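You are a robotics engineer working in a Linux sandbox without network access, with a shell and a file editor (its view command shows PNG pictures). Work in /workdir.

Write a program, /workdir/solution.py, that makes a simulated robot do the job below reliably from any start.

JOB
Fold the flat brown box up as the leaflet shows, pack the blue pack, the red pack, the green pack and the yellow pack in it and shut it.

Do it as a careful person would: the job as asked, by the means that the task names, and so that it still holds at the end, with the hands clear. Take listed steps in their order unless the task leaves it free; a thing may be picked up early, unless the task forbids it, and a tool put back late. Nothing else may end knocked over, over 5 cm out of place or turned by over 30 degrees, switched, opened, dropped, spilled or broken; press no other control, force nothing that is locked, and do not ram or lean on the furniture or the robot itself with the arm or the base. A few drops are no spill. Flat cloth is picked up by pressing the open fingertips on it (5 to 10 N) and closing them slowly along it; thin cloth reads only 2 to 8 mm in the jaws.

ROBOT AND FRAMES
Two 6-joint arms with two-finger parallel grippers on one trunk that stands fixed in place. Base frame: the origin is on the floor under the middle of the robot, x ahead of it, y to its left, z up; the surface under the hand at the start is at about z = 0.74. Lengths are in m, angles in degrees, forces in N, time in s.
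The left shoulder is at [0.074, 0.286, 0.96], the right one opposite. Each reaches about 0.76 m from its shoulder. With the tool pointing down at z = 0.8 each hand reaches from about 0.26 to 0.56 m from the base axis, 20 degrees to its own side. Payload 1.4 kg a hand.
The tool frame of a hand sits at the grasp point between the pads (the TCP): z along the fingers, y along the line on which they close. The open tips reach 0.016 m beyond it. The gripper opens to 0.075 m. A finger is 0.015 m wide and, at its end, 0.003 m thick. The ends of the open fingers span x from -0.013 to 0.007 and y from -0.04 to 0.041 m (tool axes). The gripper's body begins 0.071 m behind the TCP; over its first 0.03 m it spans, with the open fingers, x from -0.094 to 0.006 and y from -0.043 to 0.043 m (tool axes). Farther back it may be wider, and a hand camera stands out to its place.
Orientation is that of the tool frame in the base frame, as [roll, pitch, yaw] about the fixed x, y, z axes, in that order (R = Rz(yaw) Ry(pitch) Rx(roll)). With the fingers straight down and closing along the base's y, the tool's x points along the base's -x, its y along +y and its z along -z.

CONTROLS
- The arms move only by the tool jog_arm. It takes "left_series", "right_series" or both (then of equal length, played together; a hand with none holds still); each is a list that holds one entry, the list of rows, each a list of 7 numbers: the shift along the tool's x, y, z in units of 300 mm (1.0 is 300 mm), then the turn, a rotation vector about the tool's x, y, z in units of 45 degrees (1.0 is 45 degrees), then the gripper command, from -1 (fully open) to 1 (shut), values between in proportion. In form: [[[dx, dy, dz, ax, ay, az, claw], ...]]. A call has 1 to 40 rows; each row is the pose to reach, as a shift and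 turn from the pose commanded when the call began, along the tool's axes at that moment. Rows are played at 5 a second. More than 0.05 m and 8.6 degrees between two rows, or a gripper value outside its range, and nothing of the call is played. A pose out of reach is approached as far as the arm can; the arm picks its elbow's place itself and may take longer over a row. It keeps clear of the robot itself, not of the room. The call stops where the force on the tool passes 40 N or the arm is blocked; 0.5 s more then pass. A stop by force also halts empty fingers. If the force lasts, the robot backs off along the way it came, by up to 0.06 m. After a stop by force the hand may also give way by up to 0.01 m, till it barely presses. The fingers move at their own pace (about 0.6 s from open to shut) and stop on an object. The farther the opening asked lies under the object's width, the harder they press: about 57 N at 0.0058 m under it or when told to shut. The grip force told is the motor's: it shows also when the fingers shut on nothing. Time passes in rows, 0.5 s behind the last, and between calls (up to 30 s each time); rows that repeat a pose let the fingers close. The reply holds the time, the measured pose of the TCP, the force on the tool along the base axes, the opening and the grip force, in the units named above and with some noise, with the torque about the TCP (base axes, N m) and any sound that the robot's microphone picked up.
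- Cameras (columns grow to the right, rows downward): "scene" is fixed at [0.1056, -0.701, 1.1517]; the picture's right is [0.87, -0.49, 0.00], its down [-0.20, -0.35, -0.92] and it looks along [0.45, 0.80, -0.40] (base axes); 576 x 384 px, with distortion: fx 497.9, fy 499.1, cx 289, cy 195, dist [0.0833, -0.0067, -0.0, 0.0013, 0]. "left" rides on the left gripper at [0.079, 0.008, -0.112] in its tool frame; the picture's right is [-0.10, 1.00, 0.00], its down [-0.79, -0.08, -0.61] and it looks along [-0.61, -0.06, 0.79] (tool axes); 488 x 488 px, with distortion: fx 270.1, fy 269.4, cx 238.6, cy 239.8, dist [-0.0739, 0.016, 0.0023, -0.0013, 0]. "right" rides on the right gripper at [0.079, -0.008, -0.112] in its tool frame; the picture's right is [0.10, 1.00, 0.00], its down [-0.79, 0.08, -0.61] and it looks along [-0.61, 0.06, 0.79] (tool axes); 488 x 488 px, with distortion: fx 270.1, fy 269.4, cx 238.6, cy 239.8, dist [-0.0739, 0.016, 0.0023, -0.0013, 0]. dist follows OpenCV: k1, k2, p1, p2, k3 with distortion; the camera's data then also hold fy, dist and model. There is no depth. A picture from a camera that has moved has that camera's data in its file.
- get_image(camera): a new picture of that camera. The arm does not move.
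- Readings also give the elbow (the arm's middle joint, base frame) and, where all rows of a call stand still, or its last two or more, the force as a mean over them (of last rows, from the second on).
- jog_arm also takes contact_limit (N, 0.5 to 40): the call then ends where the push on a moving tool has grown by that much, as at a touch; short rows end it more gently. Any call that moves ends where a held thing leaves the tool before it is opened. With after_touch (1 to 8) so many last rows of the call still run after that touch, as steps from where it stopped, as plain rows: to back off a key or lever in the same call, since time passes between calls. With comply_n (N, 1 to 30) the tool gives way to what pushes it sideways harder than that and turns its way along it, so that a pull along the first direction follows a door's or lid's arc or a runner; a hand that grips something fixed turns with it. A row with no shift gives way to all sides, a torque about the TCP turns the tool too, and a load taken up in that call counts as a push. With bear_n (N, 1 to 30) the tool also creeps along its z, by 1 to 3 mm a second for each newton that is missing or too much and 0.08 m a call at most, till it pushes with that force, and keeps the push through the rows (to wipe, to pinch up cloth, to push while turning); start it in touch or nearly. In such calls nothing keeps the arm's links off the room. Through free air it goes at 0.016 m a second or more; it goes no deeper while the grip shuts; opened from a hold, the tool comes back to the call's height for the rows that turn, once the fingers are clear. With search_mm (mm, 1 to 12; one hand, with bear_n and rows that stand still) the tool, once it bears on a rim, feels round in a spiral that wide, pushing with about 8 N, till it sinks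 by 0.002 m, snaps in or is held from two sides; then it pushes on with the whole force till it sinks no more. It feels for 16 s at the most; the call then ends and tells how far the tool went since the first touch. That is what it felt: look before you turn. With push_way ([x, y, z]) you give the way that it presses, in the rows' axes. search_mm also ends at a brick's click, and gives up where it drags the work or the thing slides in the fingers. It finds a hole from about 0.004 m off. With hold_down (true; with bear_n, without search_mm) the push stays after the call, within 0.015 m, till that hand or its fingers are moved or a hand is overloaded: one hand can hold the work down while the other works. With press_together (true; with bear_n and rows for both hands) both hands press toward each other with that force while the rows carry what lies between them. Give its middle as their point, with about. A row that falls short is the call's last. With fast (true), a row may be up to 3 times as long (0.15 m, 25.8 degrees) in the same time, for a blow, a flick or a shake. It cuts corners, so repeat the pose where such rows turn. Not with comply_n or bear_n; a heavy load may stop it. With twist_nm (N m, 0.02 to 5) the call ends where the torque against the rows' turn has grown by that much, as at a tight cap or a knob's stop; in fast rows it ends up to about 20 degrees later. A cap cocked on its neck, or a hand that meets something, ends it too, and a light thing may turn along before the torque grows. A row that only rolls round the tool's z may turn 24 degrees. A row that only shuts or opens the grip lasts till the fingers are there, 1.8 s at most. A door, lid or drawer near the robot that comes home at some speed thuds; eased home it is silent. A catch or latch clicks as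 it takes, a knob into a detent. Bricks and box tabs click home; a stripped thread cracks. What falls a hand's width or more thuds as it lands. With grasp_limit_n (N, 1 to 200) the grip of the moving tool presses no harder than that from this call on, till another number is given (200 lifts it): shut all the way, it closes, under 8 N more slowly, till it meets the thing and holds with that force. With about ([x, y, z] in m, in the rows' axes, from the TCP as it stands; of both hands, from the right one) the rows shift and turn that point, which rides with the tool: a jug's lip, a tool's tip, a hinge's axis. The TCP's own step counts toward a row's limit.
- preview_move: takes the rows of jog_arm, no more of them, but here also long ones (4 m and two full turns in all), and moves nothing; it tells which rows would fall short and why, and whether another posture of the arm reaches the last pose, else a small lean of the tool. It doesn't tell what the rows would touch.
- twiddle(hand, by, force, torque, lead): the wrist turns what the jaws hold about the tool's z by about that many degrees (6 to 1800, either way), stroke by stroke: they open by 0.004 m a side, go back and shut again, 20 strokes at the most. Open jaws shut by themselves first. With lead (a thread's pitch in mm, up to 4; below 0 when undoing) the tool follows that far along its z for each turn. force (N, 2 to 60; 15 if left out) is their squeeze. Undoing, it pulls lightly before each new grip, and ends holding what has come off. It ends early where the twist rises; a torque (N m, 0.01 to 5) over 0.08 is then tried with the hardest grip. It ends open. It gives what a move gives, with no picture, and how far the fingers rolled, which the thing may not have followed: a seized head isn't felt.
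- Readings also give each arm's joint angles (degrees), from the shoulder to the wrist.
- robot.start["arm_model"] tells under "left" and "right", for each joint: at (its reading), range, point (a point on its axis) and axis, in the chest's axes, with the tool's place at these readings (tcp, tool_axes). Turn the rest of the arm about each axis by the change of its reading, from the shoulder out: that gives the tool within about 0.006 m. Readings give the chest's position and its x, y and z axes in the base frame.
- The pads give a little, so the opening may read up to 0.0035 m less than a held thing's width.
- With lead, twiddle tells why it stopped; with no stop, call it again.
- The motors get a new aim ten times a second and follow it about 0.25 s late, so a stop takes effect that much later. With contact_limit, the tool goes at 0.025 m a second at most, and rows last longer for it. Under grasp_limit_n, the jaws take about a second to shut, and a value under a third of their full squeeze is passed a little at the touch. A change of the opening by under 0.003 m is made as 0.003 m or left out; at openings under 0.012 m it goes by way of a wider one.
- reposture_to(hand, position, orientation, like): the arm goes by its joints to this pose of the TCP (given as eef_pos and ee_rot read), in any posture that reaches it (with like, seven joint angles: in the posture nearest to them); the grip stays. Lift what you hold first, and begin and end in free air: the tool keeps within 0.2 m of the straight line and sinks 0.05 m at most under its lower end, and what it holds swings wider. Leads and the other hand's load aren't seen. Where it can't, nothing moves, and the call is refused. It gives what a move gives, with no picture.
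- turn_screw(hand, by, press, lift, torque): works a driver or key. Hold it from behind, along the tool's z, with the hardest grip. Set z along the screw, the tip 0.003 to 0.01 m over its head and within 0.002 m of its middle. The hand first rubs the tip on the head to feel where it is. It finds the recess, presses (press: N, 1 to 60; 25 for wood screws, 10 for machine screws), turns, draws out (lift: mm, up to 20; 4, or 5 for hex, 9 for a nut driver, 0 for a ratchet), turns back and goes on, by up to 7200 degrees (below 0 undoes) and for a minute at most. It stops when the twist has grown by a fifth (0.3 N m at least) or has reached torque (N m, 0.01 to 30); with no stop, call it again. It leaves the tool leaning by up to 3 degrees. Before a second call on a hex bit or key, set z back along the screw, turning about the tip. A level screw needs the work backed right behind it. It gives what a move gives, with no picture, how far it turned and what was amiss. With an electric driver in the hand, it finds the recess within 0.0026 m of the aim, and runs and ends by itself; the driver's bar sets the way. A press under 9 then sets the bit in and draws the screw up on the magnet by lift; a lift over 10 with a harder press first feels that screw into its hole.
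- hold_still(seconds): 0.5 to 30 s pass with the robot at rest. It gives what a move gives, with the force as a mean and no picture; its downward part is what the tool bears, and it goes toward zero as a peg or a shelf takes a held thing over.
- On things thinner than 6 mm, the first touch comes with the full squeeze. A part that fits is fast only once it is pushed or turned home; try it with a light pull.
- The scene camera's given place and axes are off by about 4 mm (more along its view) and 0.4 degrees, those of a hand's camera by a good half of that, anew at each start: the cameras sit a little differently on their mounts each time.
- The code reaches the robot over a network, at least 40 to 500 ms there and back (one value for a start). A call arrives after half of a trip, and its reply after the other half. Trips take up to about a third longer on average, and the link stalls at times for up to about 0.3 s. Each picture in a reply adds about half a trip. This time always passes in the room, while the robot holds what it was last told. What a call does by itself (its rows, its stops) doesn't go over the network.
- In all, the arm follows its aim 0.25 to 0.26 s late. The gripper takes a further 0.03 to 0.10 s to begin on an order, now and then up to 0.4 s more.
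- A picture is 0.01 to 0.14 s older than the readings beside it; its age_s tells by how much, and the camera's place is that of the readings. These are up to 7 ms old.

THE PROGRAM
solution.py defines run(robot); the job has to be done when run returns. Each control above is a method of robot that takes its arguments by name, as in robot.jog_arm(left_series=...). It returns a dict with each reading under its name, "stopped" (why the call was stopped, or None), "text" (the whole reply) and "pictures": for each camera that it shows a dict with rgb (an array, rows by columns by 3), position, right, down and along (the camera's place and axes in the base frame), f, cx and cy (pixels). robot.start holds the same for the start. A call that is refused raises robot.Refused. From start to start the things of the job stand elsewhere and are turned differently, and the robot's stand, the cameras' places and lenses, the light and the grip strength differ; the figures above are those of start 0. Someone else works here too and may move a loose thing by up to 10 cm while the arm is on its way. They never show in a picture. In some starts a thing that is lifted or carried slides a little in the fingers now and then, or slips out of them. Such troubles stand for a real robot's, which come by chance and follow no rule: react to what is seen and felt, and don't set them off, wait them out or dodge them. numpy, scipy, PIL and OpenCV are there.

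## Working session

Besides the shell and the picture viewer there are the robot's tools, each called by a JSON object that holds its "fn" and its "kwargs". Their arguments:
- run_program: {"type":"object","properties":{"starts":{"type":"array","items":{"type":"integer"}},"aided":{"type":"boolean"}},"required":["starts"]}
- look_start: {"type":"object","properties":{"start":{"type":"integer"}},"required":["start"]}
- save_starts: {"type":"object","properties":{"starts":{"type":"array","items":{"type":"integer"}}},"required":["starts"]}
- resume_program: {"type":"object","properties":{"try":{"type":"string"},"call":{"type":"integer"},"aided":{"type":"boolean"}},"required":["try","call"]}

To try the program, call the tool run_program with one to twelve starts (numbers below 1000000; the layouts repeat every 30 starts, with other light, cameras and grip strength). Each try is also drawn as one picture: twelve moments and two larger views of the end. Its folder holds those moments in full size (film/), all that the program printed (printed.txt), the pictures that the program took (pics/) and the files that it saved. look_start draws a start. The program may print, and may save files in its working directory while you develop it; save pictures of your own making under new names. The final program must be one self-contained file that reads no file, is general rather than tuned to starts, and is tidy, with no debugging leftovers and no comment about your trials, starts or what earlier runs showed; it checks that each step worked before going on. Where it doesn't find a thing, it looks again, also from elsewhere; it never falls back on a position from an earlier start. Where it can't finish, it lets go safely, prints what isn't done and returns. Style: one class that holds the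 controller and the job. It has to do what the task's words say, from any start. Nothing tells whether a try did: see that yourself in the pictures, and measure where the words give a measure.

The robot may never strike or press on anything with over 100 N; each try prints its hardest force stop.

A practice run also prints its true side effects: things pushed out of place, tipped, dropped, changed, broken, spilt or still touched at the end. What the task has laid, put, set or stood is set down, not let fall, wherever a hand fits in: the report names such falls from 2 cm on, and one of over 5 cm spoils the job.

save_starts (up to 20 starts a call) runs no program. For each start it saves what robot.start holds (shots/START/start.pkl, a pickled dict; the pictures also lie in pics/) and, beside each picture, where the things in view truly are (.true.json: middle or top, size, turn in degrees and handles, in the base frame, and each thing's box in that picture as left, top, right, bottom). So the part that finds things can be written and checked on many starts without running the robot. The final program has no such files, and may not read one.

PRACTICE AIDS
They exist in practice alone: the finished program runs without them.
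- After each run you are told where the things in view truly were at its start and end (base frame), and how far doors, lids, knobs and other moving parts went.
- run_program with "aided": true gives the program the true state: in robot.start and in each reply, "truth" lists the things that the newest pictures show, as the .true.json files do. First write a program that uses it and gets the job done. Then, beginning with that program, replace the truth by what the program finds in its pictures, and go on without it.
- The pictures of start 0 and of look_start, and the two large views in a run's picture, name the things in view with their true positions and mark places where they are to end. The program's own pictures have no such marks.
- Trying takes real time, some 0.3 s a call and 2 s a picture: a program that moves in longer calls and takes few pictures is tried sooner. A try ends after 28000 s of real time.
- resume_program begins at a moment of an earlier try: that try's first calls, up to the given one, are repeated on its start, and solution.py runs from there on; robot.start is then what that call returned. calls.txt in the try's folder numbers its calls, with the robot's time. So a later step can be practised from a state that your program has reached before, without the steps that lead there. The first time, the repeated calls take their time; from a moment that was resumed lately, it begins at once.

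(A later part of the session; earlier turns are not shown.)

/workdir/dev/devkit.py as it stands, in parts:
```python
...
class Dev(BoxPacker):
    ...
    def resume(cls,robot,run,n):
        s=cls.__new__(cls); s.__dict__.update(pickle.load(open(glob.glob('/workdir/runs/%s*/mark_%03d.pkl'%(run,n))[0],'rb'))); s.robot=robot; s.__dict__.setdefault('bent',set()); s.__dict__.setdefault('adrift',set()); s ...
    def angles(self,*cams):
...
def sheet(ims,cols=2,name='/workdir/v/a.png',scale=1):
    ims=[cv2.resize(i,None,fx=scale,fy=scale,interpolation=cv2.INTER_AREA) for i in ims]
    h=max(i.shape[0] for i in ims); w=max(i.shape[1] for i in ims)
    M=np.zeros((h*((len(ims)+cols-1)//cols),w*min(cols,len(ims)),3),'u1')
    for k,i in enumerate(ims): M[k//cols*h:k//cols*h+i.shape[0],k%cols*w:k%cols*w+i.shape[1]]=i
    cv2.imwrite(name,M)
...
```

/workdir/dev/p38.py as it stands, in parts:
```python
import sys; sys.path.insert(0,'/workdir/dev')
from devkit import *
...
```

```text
truly, at the start (base frame, m): flat brown box middle [0.49, 0.014, 0.741], turned 0.0 degrees; blue pack middle [0.513, -0.313, 0.755], turned 86.0 degrees; flat brown box inside top [0.49, 0.016, 0.743], turned 0.0 degrees; red pack middle [0.619, -0.307, 0.754], turned 153.0 degrees; green pack middle [0.665, -0.182, 0.75], turned 29.0 degrees; yellow pack middle [0.378, -0.211, 0.749], turned -117.0 degrees; flat brown box left side middle [0.371, 0.014, 0.741], turned to 0.0 degrees (shut 90.0, open 0.0); flat brown box left back ear middle [0.371, 0.11, 0.741], turned to 0.0 degrees (shut 90.0, open 0.0); flat brown box left front ear middle [0.371, -0.085, 0.741], turned to -0.0 degrees (shut 90.0, open 0.0); flat brown box left lid wing middle [0.38, 0.205, 0.741], turned to 0.0 degrees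 (shut 90.0, open 0.0); flat brown box back wall middle [0.49, 0.111, 0.741], turned to -0.0 degrees (shut 90.0, open 0.0); flat brown box front wall middle [0.49, -0.083, 0.741], turned to -0.0 degrees (shut 90.0, open 0.0); flat brown box inner wall middle [0.49, -0.134, 0.741], turned to 0.0 degrees (shut 90.0, open 0.0); flat brown box lid middle [0.489, 0.202, 0.741], turned to 0.0 degrees (shut 90.0, open 0.0); flat brown box wall top middle [0.49, -0.109, 0.741], turned to -0.0 degrees (shut 90.0, open 0.0); flat brown box lid flap middle [0.489, 0.289, 0.741], turned to 0.0 degrees (shut 90.0, open 0.0)
truly, at the end (base frame, m): flat brown box middle [0.425, 0.176, 0.741], turned -1.0 degrees; flat brown box inside top [0.425, 0.178, 0.743], turned -1.0 degrees; flat brown box back wall middle [0.427, 0.251, 0.764], turned to 87.4 degrees (shut 90.0, open 0.0); flat brown box left lid wing middle [0.337, 0.183, 0.766], turned to 101.6 degrees (shut 90.0, open 0.0); flat brown box left side middle [0.329, 0.179, 0.764], turned to 89.8 degrees (shut 90.0, open 0.0); flat brown box lid middle [0.425, 0.183, 0.783], turned to 95.3 degrees (shut 90.0, open 0.0); flat brown box wall top middle [0.423, 0.105, 0.787], turned to 77.7 degrees (shut 90.0, open 0.0); flat brown box right side middle [0.522, 0.174, 0.764], turned to 89.7 degrees (shut 90.0, open 0.0); flat brown box lid flap middle [0.424, 0.113, 0.762], turned to 84.4 degrees (shut 90.0, open 0.0); flat brown box inner wall middle [0.423, 0.109, 0.766], turned to 101.1 degrees (shut 90.0, open 0.0); flat brown box front wall middle [0.423, 0.102, 0.764], turned to 89.5 degrees (shut 90.0, open 0.0)
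truly, parts that move: flat brown box left side turns from 90 (shut) to 0 (open) degrees: 0 at the start, 0 to 141.4 on the way, 89.8 at the end; flat brown box left back ear turns from 90 (shut) to 0 (open) degrees: 0 at the start, -14.3 to 151.4 on the way, 89.4 at the end; flat brown box left front ear turns from 90 (shut) to 0 (open) degrees: -0 at the start, -14.3 to 134.8 on the way, 89.6 at the end; flat brown box left lid wing turns from 90 (shut) to 0 (open) degrees: 0 at the start, 0 to 172 on the way, 101.6 at the end; flat brown box back wall turns from 90 (shut) to 0 (open) degrees: -0 at the start, -0.1 to 90.6 on the way, 87.4 at the end; flat brown box front wall turns from 90 (shut) to 0 (open) degrees: -0 at the start, -0.1 to 91.6 on the way, 89.5 at the end; flat brown box inner wall turns from 90 (shut) to 0 (open) degrees: 0 at the start, 0 to 123.2 on the way, 101.1 at the end; flat brown box lid turns from 90 (shut) to 0 (open) degrees: 0 at the start, -0.2 to 95.3 on the way, 95.3 at the end

start 127: the program ran to its end; ended at 1183 s after 499 calls; force stops 0; side effects: none; picture: runs/098_start127/film.png
truly, at the start (base frame, m): flat brown box middle [0.496, 0.138, 0.741], turned 12.0 degrees; blue pack middle [0.457, -0.263, 0.755], turned -102.0 degrees; flat brown box inside top [0.496, 0.14, 0.743], turned 12.0 degrees; red pack middle [0.354, -0.058, 0.754], turned -95.0 degrees; green pack middle [0.48, -0.12, 0.75], turned -158.0 degrees; yellow pack middle [0.365, -0.224, 0.749], turned 115.0 degrees; flat brown box left side middle [0.38, 0.114, 0.741], turned to 0.0 degrees (shut 90.0, open 0.0); flat brown box left front ear middle [0.4, 0.017, 0.741], turned to -0.0 degrees (shut 90.0, open 0.0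); flat brown box left back ear middle [0.36, 0.208, 0.741], turned to 0.0 degrees (shut 90.0, open 0.0); flat brown box front wall middle [0.516, 0.044, 0.741], turned to -0.0 degrees (shut 90.0, open 0.0); flat brown box back wall middle [0.477, 0.233, 0.741], turned to -0.0 degrees (shut 90.0, open 0.0); flat brown box left lid wing middle [0.35, 0.303, 0.741], turned to 0.0 degrees (shut 90.0, open 0.0); flat brown box wall top middle [0.521, 0.018, 0.741], turned to -0.0 degrees (shut 90.0, open 0.0); flat brown box inner wall middle [0.527, -0.007, 0.741], turned to 0.0 degrees (shut 90.0, open 0.0); flat brown box lid middle [0.458, 0.323, 0.741], turned to 0.0 degrees (shut 90.0, open 0.0); flat brown box right side middle [0.613, 0.163, 0.741], turned to 0.0 degrees (shut 90.0, open 0.0)
truly, at the end (base frame, m): flat brown box middle [0.413, 0.167, 0.741], turned -3.0 degrees; flat brown box inside top [0.413, 0.169, 0.743], turned -3.0 degrees; flat brown box left back ear middle [0.346, 0.241, 0.764], turned to 89.6 degrees (shut 90.0, open 0.0); flat brown box back wall middle [0.417, 0.242, 0.764], turned to 87.5 degrees (shut 90.0, open 0.0); flat brown box left lid wing middle [0.325, 0.176, 0.766], turned to 101.1 degrees (shut 90.0, open 0.0); flat brown box lid middle [0.414, 0.174, 0.783], turned to 95.2 degrees (shut 90.0, open 0.0); flat brown box left side middle [0.317, 0.172, 0.764], turned to 89.7 degrees (shut 90.0, open 0.0); flat brown box wall top middle [0.41, 0.096, 0.787], turned to 78.9 degrees (shut 90.0, open 0.0); flat brown box right side middle [0.51, 0.162, 0.764], turned to 89.7 degrees (shut 90.0, open 0.0); flat brown box lid flap middle [0.41, 0.104, 0.762], turned to 84.4 degrees (shut 90.0, open 0.0); flat brown box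 inner wall middle [0.41, 0.1, 0.766], turned to 100.0 degrees (shut 90.0, open 0.0); flat brown box front wall middle [0.41, 0.093, 0.764], turned to 89.5 degrees (shut 90.0, open 0.0)
truly, parts that move: flat brown box left side turns from 90 (shut) to 0 (open) degrees: 0 at the start, 0 to 147.1 on the way, 89.7 at the end; flat brown box left front ear turns from 90 (shut) to 0 (open) degrees: -0 at the start, -26.9 to 139.7 on the way, 89.6 at the end; flat brown box left back ear turns from 90 (shut) to 0 (open) degrees: 0 at the start, -27.1 to 152.7 on the way, 89.6 at the end; flat brown box front wall turns from 90 (shut) to 0 (open) degrees: -0 at the start, -0.1 to 92 on the way, 89.5 at the end; flat brown box back wall turns from 90 (shut) to 0 (open) degrees: -0 at the start, -0.2 to 90.6 on the way, 87.5 at the end; flat brown box left lid wing turns from 90 (shut) to 0 (open) degrees: 0 at the start, 0 to 172 on the way, 101.1 at the end; flat brown box wall top turns from 90 (shut) to 0 (open) degrees: -0 at the start, -0 to 81 on the way, 78.9 at the end; flat brown box inner wall turns from 90 (shut) to 0 (open) degrees: 0 at the start, 0 to 122.2 on the way, 100 at the end

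start 131: the program ran to its end; ended at 1198 s after 561 calls; force stops 0; side effects: none; picture: runs/098_start131/film.png
truly, at the start (base frame, m): flat brown box middle [0.495, 0.164, 0.741], turned -13.0 degrees; blue pack middle [0.504, -0.141, 0.755], turned -175.0 degrees; flat brown box inside top [0.495, 0.165, 0.743], turned -13.0 degrees; red pack middle [0.362, -0.148, 0.754], turned -110.0 degrees; green pack middle [0.621, -0.147, 0.75], turned 86.0 degrees; yellow pack middle [0.575, -0.061, 0.749], turned -12.0 degrees; flat brown box left front ear middle [0.357, 0.093, 0.741], turned to -0.0 degrees (shut 90.0, open 0.0); flat brown box left side middle [0.379, 0.19, 0.741], turned to 0.0 degrees (shut 90.0, open 0.0); flat brown box front wall middle [0.474, 0.069, 0.741], turned to -0.0 degrees (shut 90.0, open 0.0); flat brown box wall top middle [0.468, 0.044, 0.741], turned to -0.0 degrees (shut 90.0, open 0.0); flat brown box inner wall middle [0.462, 0.019, 0.741], turned to 0.0 degrees (shut 90.0, open 0.0); flat brown box left back ear middle [0.4, 0.284, 0.741], turned to 0.0 degrees (shut 90.0, open 0.0); flat brown box back wall middle [0.516, 0.258, 0.741], turned to -0.0 degrees (shut 90.0, open 0.0); flat brown box left lid wing middle [0.431, 0.374, 0.741], turned to 0.0 degrees (shut 90.0, open 0.0); flat brown box right front ear middle [0.589, 0.041, 0.741], turned to -0.0 degrees (shut 90.0, open 0.0); flat brown box right side middle [0.611, 0.137, 0.741], turned to 0.0 degrees (shut 90.0, open 0.0)
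truly, at the end (base frame, m): flat brown box middle [0.424, 0.178, 0.741], turned -1.0 degrees; flat brown box inside top [0.424, 0.18, 0.743], turned -1.0 degrees; flat brown box back wall middle [0.425, 0.253, 0.764], turned to 87.4 degrees (shut 90.0, open 0.0); flat brown box left lid wing middle [0.336, 0.184, 0.767], turned to 101.4 degrees (shut 90.0, open 0.0); flat brown box left side middle [0.328, 0.179, 0.764], turned to 90.0 degrees (shut 90.0, open 0.0); flat brown box lid middle [0.424, 0.185, 0.783], turned to 95.1 degrees (shut 90.0, open 0.0); flat brown box wall top middle [0.424, 0.107, 0.787], turned to 78.1 degrees (shut 90.0, open 0.0); flat brown box right side middle [0.521, 0.177, 0.764], turned to 89.7 degrees (shut 90.0, open 0.0); flat brown box lid flap middle [0.424, 0.116, 0.762], turned to 84.6 degrees (shut 90.0, open 0.0); flat brown box inner wall middle [0.424, 0.111, 0.766], turned to 100.8 degrees (shut 90.0, open 0.0); flat brown box front wall middle [0.424, 0.104, 0.764], turned to 89.5 degrees (shut 90.0, open 0.0)
truly, parts that move: flat brown box left front ear turns from 90 (shut) to 0 (open) degrees: -0 at the start, -25.6 to 136.8 on the way, 89.6 at the end; flat brown box left side turns from 90 (shut) to 0 (open) degrees: 0 at the start, 0 to 147.8 on the way, 90 at the end; flat brown box front wall turns from 90 (shut) to 0 (open) degrees: -0 at the start, -0.1 to 91.4 on the way, 89.5 at the end; flat brown box wall top turns from 90 (shut) to 0 (open) degrees: -0 at the start, -0 to 80 on the way, 78.1 at the end; flat brown box inner wall turns from 90 (shut) to 0 (open) degrees: 0 at the start, 0 to 123.6 on the way, 100.8 at the end; flat brown box left back ear turns from 90 (shut) to 0 (open) degrees: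 0 at the start, -25.9 to 153.1 on the way, 89.4 at the end; flat brown box back wall turns from 90 (shut) to 0 (open) degrees: -0 at the start, -0.3 to 90.6 on the way, 87.4 at the end; flat brown box left lid wing turns from 90 (shut) to 0 (open) degrees: 0 at the start, 0 to 172 on the way, 101.4 at the end
```

```bash
cd /workdir; md5sum solution.py; for d in runs/098_*; do echo "## $d: $(cat $d/printed.txt | cut -c1-200 | head -5)"; done; ls runs/098_start104 ; ls runs/098_start104/pics | tail -12; tail -50 runs/098_start104/calls.txt | cut -c1-110 | grep -v '^$' | head -24
```

```text
e6bdec3dc342c76f0622ece2e7d9e4c8  solution.py
## runs/098_start100: 
## runs/098_start104: 
## runs/098_start105: 
## runs/098_start110: 
## runs/098_start114: 
## runs/098_start116: 
## runs/098_start117: 
## runs/098_start120: 
## runs/098_start121: 
## runs/098_start124: 
## runs/098_start127: 
## runs/098_start131: 
calls.txt
film
film.png
pics
printed.txt
solution.py
704_left.json
704_left.png
706_left.json
706_left.png
707_scene.json
707_scene.png
727_left.json
727_left.png
729_left.json
729_left.png
730_scene.json
730_scene.png
648 1311.3 s jog_arm
649 1314.1 s jog_arm
650 1320.3 s jog_arm
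651 1321.3 s jog_arm
652 1326.3 s jog_arm
653 1327.5 s jog_arm
654 1330.7 s jog_arm
655 1333.3 s jog_arm
656 1335.3 s jog_arm
657 1336.6 s jog_arm
658 1338.2 s jog_arm
659 1339.8 s jog_arm
660 1341.0 s jog_arm
661 1343.6 s jog_arm
662 1345.5 s jog_arm
663 1349.1 s jog_arm
664 1352.3 s jog_arm
665 1353.9 s jog_arm
666 1356.9 s jog_arm
667 1360.5 s hold_still
668 1362.6 s jog_arm
669 1362.7 s get_image
670 1365.2 s jog_arm
671 1365.2 s get_image
```

```bash
cd /workdir/dev; cat > p39.py <<'E'
import sys; sys.path.insert(0,'/workdir/dev')
from devkit import *
# the last left-hand picture of each try that shows the open box from above (before the lid is closed)
ims=[]
for d in sorted(glob.glob('/workdir/runs/%s*'%sys.argv[1])):
    L=[l.split() for l in open(d+'/calls.txt') if re.match(r'\s*\d+',l)]
    holds=[int(l[0]) for l in L if 'hold_still' in l]
    pics=sorted((int(os.path.basename(f).split('_')[0]),f) for f in glob.glob(d+'/pics/*_left.png'))
    ns=[n for n,f in pics]; gaps=[i for i in range(len(ns)-1) if ns[i+1]-ns[i]>15]
    i=gaps[-len(holds)]
    im=cv2.imread(pics[i][1]); cv2.putText(im,'%s pic %d, closings %d'%(d[-3:],ns[i],len(holds)),(6,478),0,.8,(0,255,255),2); ims.append(im)
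    print(d[-3:],holds,ns[i])
sheet(ims,4,scale=.75)
E
python3 p39.py 098
```

```text
100 [528] 543
104 [667, 690] 678
105 [527] 540
110 [555] 574
114 [514] 529
116 [570] 586
117 [523] 540
120 [505] 521
121 [554] 568
124 [501] 516
127 [492] 509
131 [554] 569
```

View /workdir/v/a.png

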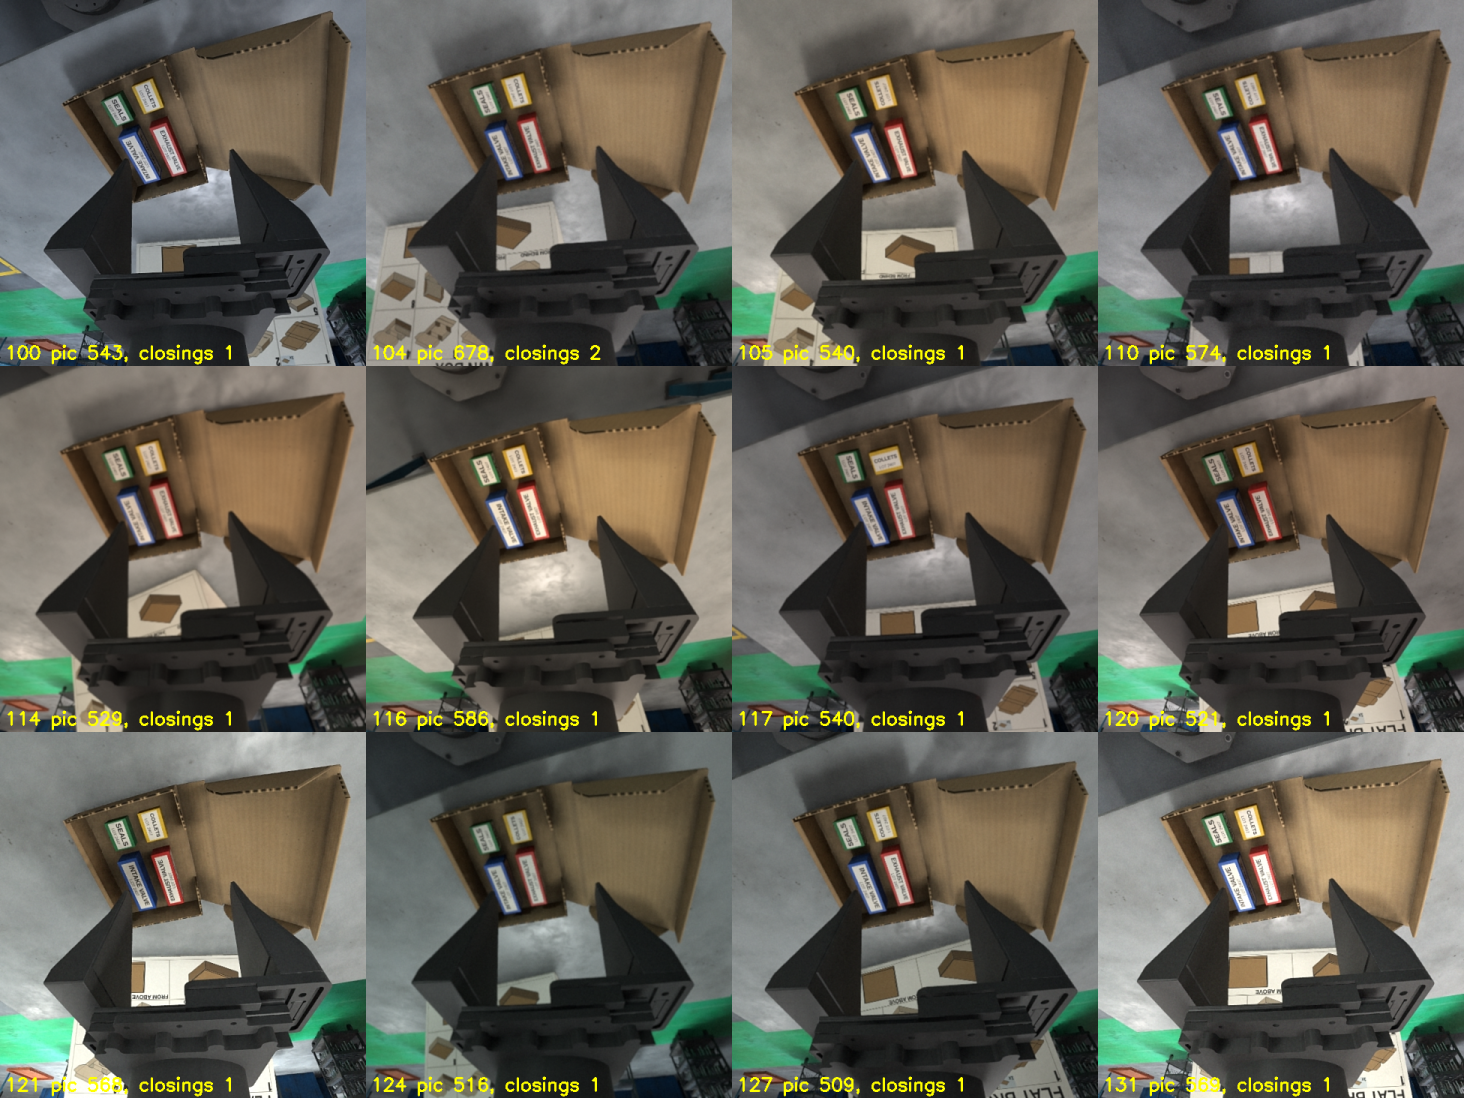

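```bash
cd /workdir; for d in runs/098_*; do echo "## ${d: -3}: $(grep -E '^ *[0-9]+ ' $d/calls.txt | grep -vE '^ *[0-9]+ [0-9.]+ s (jog_arm|get_image|preview_move|hold_still) *$' | cut -c1-140 | tr '\n' ';')"; done; head -3 runs/098_start104/calls.txt | cut -c1-200; cd dev; cat > /tmp/p.py <<'E'
import sys; sys.path.insert(0,'/workdir/dev')
from devkit import *
d='/workdir/runs/098_start104/pics/'
fs=sorted((int(os.path.basename(f).split('_')[0]),f) for f in glob.glob(d+'*_scene.png'))
print(len(fs),[n for n,f in fs])
pick=fs[-26:-2]
ims=[]
for n,f in pick:
    im=cv2.imread(f); cv2.putText(im,str(n),(6,40),0,1.4,(0,255,255),3); ims.append(im)
sheet(ims,5,scale=.5)
E
python3 /tmp/p.py
```

```text
## 100: 27 52.4 s reposture_to;303 688.2 s reposture_to;306 695.5 s reposture_to;
## 104: 274 567.3 s reposture_to;280 582.0 s reposture_to;318 644.6 s reposture_to;323 657.0 s reposture_to;353 707.5 s reposture_to;356 713.6 s reposture_to;
## 105: 162 363.6 s reposture_to;308 659.9 s reposture_to;311 667.2 s reposture_to;
## 110: 38 73.3 s reposture_to;439 988.5 s reposture_to;
## 114: 197 447.1 s reposture_to;278 590.8 s reposture_to;281 598.1 s reposture_to;
## 116: 72 137.9 s reposture_to;197 444.5 s reposture_to;211 469.4 s reposture_to;376 799.0 s reposture_to;
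## 117: 391 960.3 s reposture_to;
## 120: 71 137.6 s reposture_to;
## 121: 28 46.2 s reposture_to;97 163.2 s reposture_to;331 702.4 s reposture_to;
## 124: 276 611.2 s reposture_to;279 618.6 s reposture_to;
## 127: 283 666.6 s reposture_to;286 674.4 s reposture_to;
## 131: 90 168.6 s reposture_to;233 533.6 s reposture_to;302 652.8 s reposture_to;
1 4.5 s jog_arm
2 7.7 s jog_arm
3 7.8 s get_image
64 [0, 12, 24, 34, 44, 54, 65, 76, 85, 95, 105, 114, 122, 131, 134, 142, 151, 160, 168, 177, 185, 193, 202, 210, 218, 242, 251, 260, 269, 279, 285, 314, 323, 332, 337, 358, 367, 372, 393, 402, 405, 412, 421, 426, 478, 487, 495, 501, 510, 518, 525, 534, 542, 548, 555, 564, 582, 596, 619, 644, 667, 679, 707, 730]
```

View /workdir/runs/098_start104/film.png

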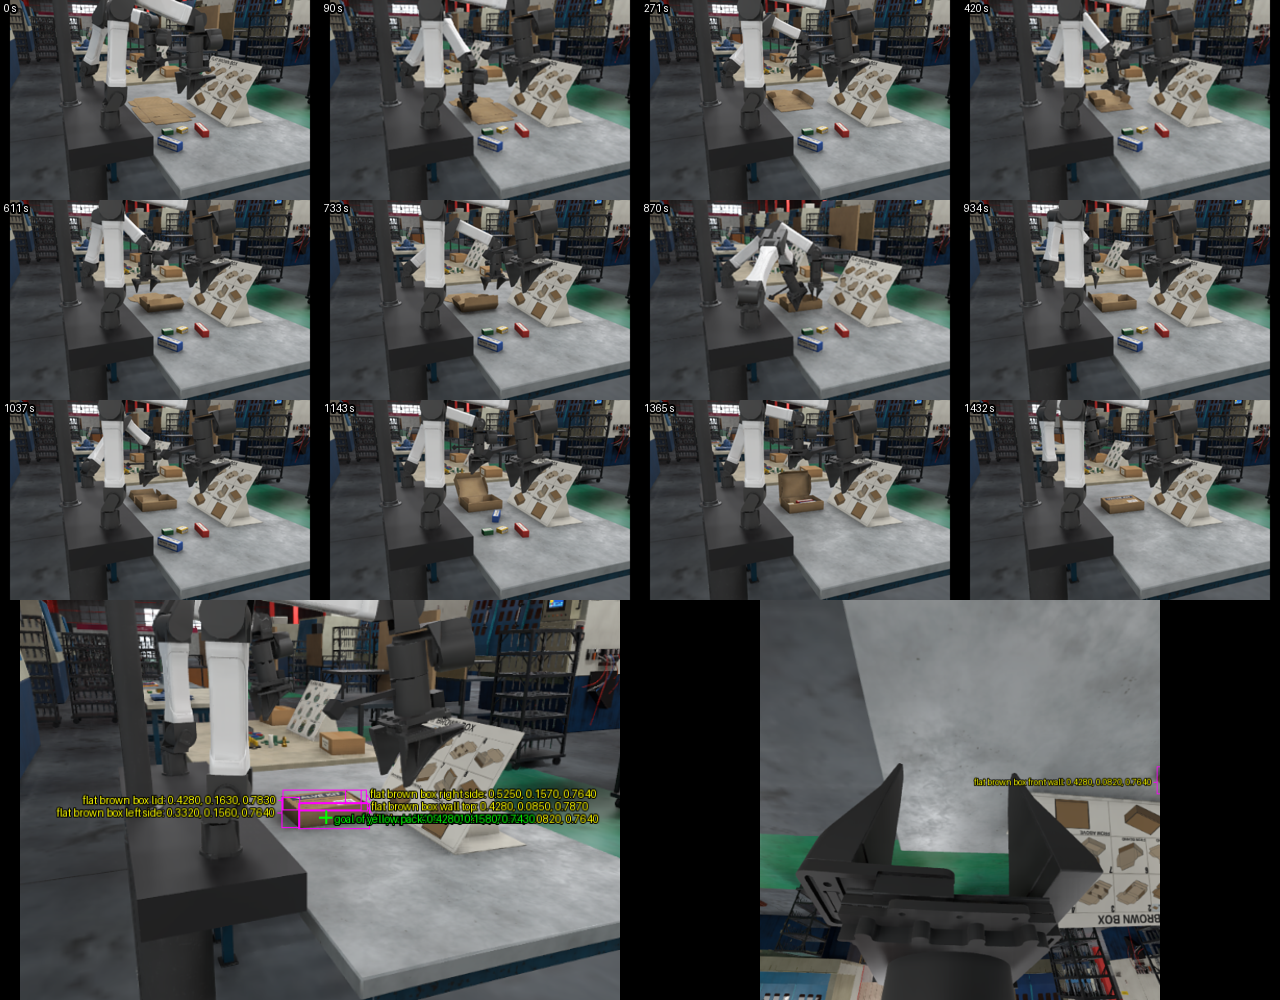

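```bash
cd /workdir; python3 - <<'E'
import glob,os,json
import numpy as np
for d in sorted(glob.glob('runs/098_*')):
    n=0
    for f in sorted(glob.glob(d+'/pics/*_right.json'),key=lambda f:int(os.path.basename(f).split('_')[0])):
        k=int(os.path.basename(f).split('_')[0]); p=json.load(open(f)); pos=p['position']
        if k>60 and os.path.exists(d+'/pics/%03d_scene.json'%(k+1)) and pos[2]<1.0 and pos[1]>-.05:
            n+=1; print(d[-3:],k,np.round(pos,3),end=' | ')
    print('->',n)
E
cmp solution.py runs/098_start131/solution.py && echo same file as tried; grep -c "devkit\|truth\|self.note\|self.mark" solution.py
```

```text
100 303 [0.312 0.09  0.88 ] | 100 309 [0.248 0.059 0.926] | -> 2
104 278 [0.333 0.085 0.877] | 104 284 [0.263 0.058 0.92 ] | 104 336 [0.256 0.053 0.918] | 104 371 [0.261 0.052 0.919] | 104 425 [0.264 0.052 0.919] | -> 5
105 296 [0.312 0.096 0.878] | 105 302 [0.245 0.065 0.928] | -> 2
110 310 [0.322 0.085 0.878] | 110 316 [0.25  0.055 0.924] | -> 2
114 271 [0.326 0.079 0.879] | 114 277 [0.266 0.058 0.92 ] | -> 2
116 289 [0.305 0.093 0.882] | 116 295 [0.241 0.063 0.934] | -> 2
117 279 [0.31  0.106 0.881] | 117 285 [0.244 0.077 0.929] | -> 2
120 258 [0.32  0.092 0.878] | 120 264 [0.251 0.066 0.931] | -> 2
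121 312 [0.322 0.091 0.881] | 121 318 [0.25  0.059 0.923] | -> 2
124 272 [0.316 0.096 0.876] | 124 278 [0.246 0.07  0.923] | -> 2
127 272 [0.313 0.095 0.883] | 127 278 [0.249 0.074 0.934] | -> 2
131 330 [0.316 0.092 0.879] | 131 338 [0.246 0.06  0.926] | -> 2
same file as tried
0
```

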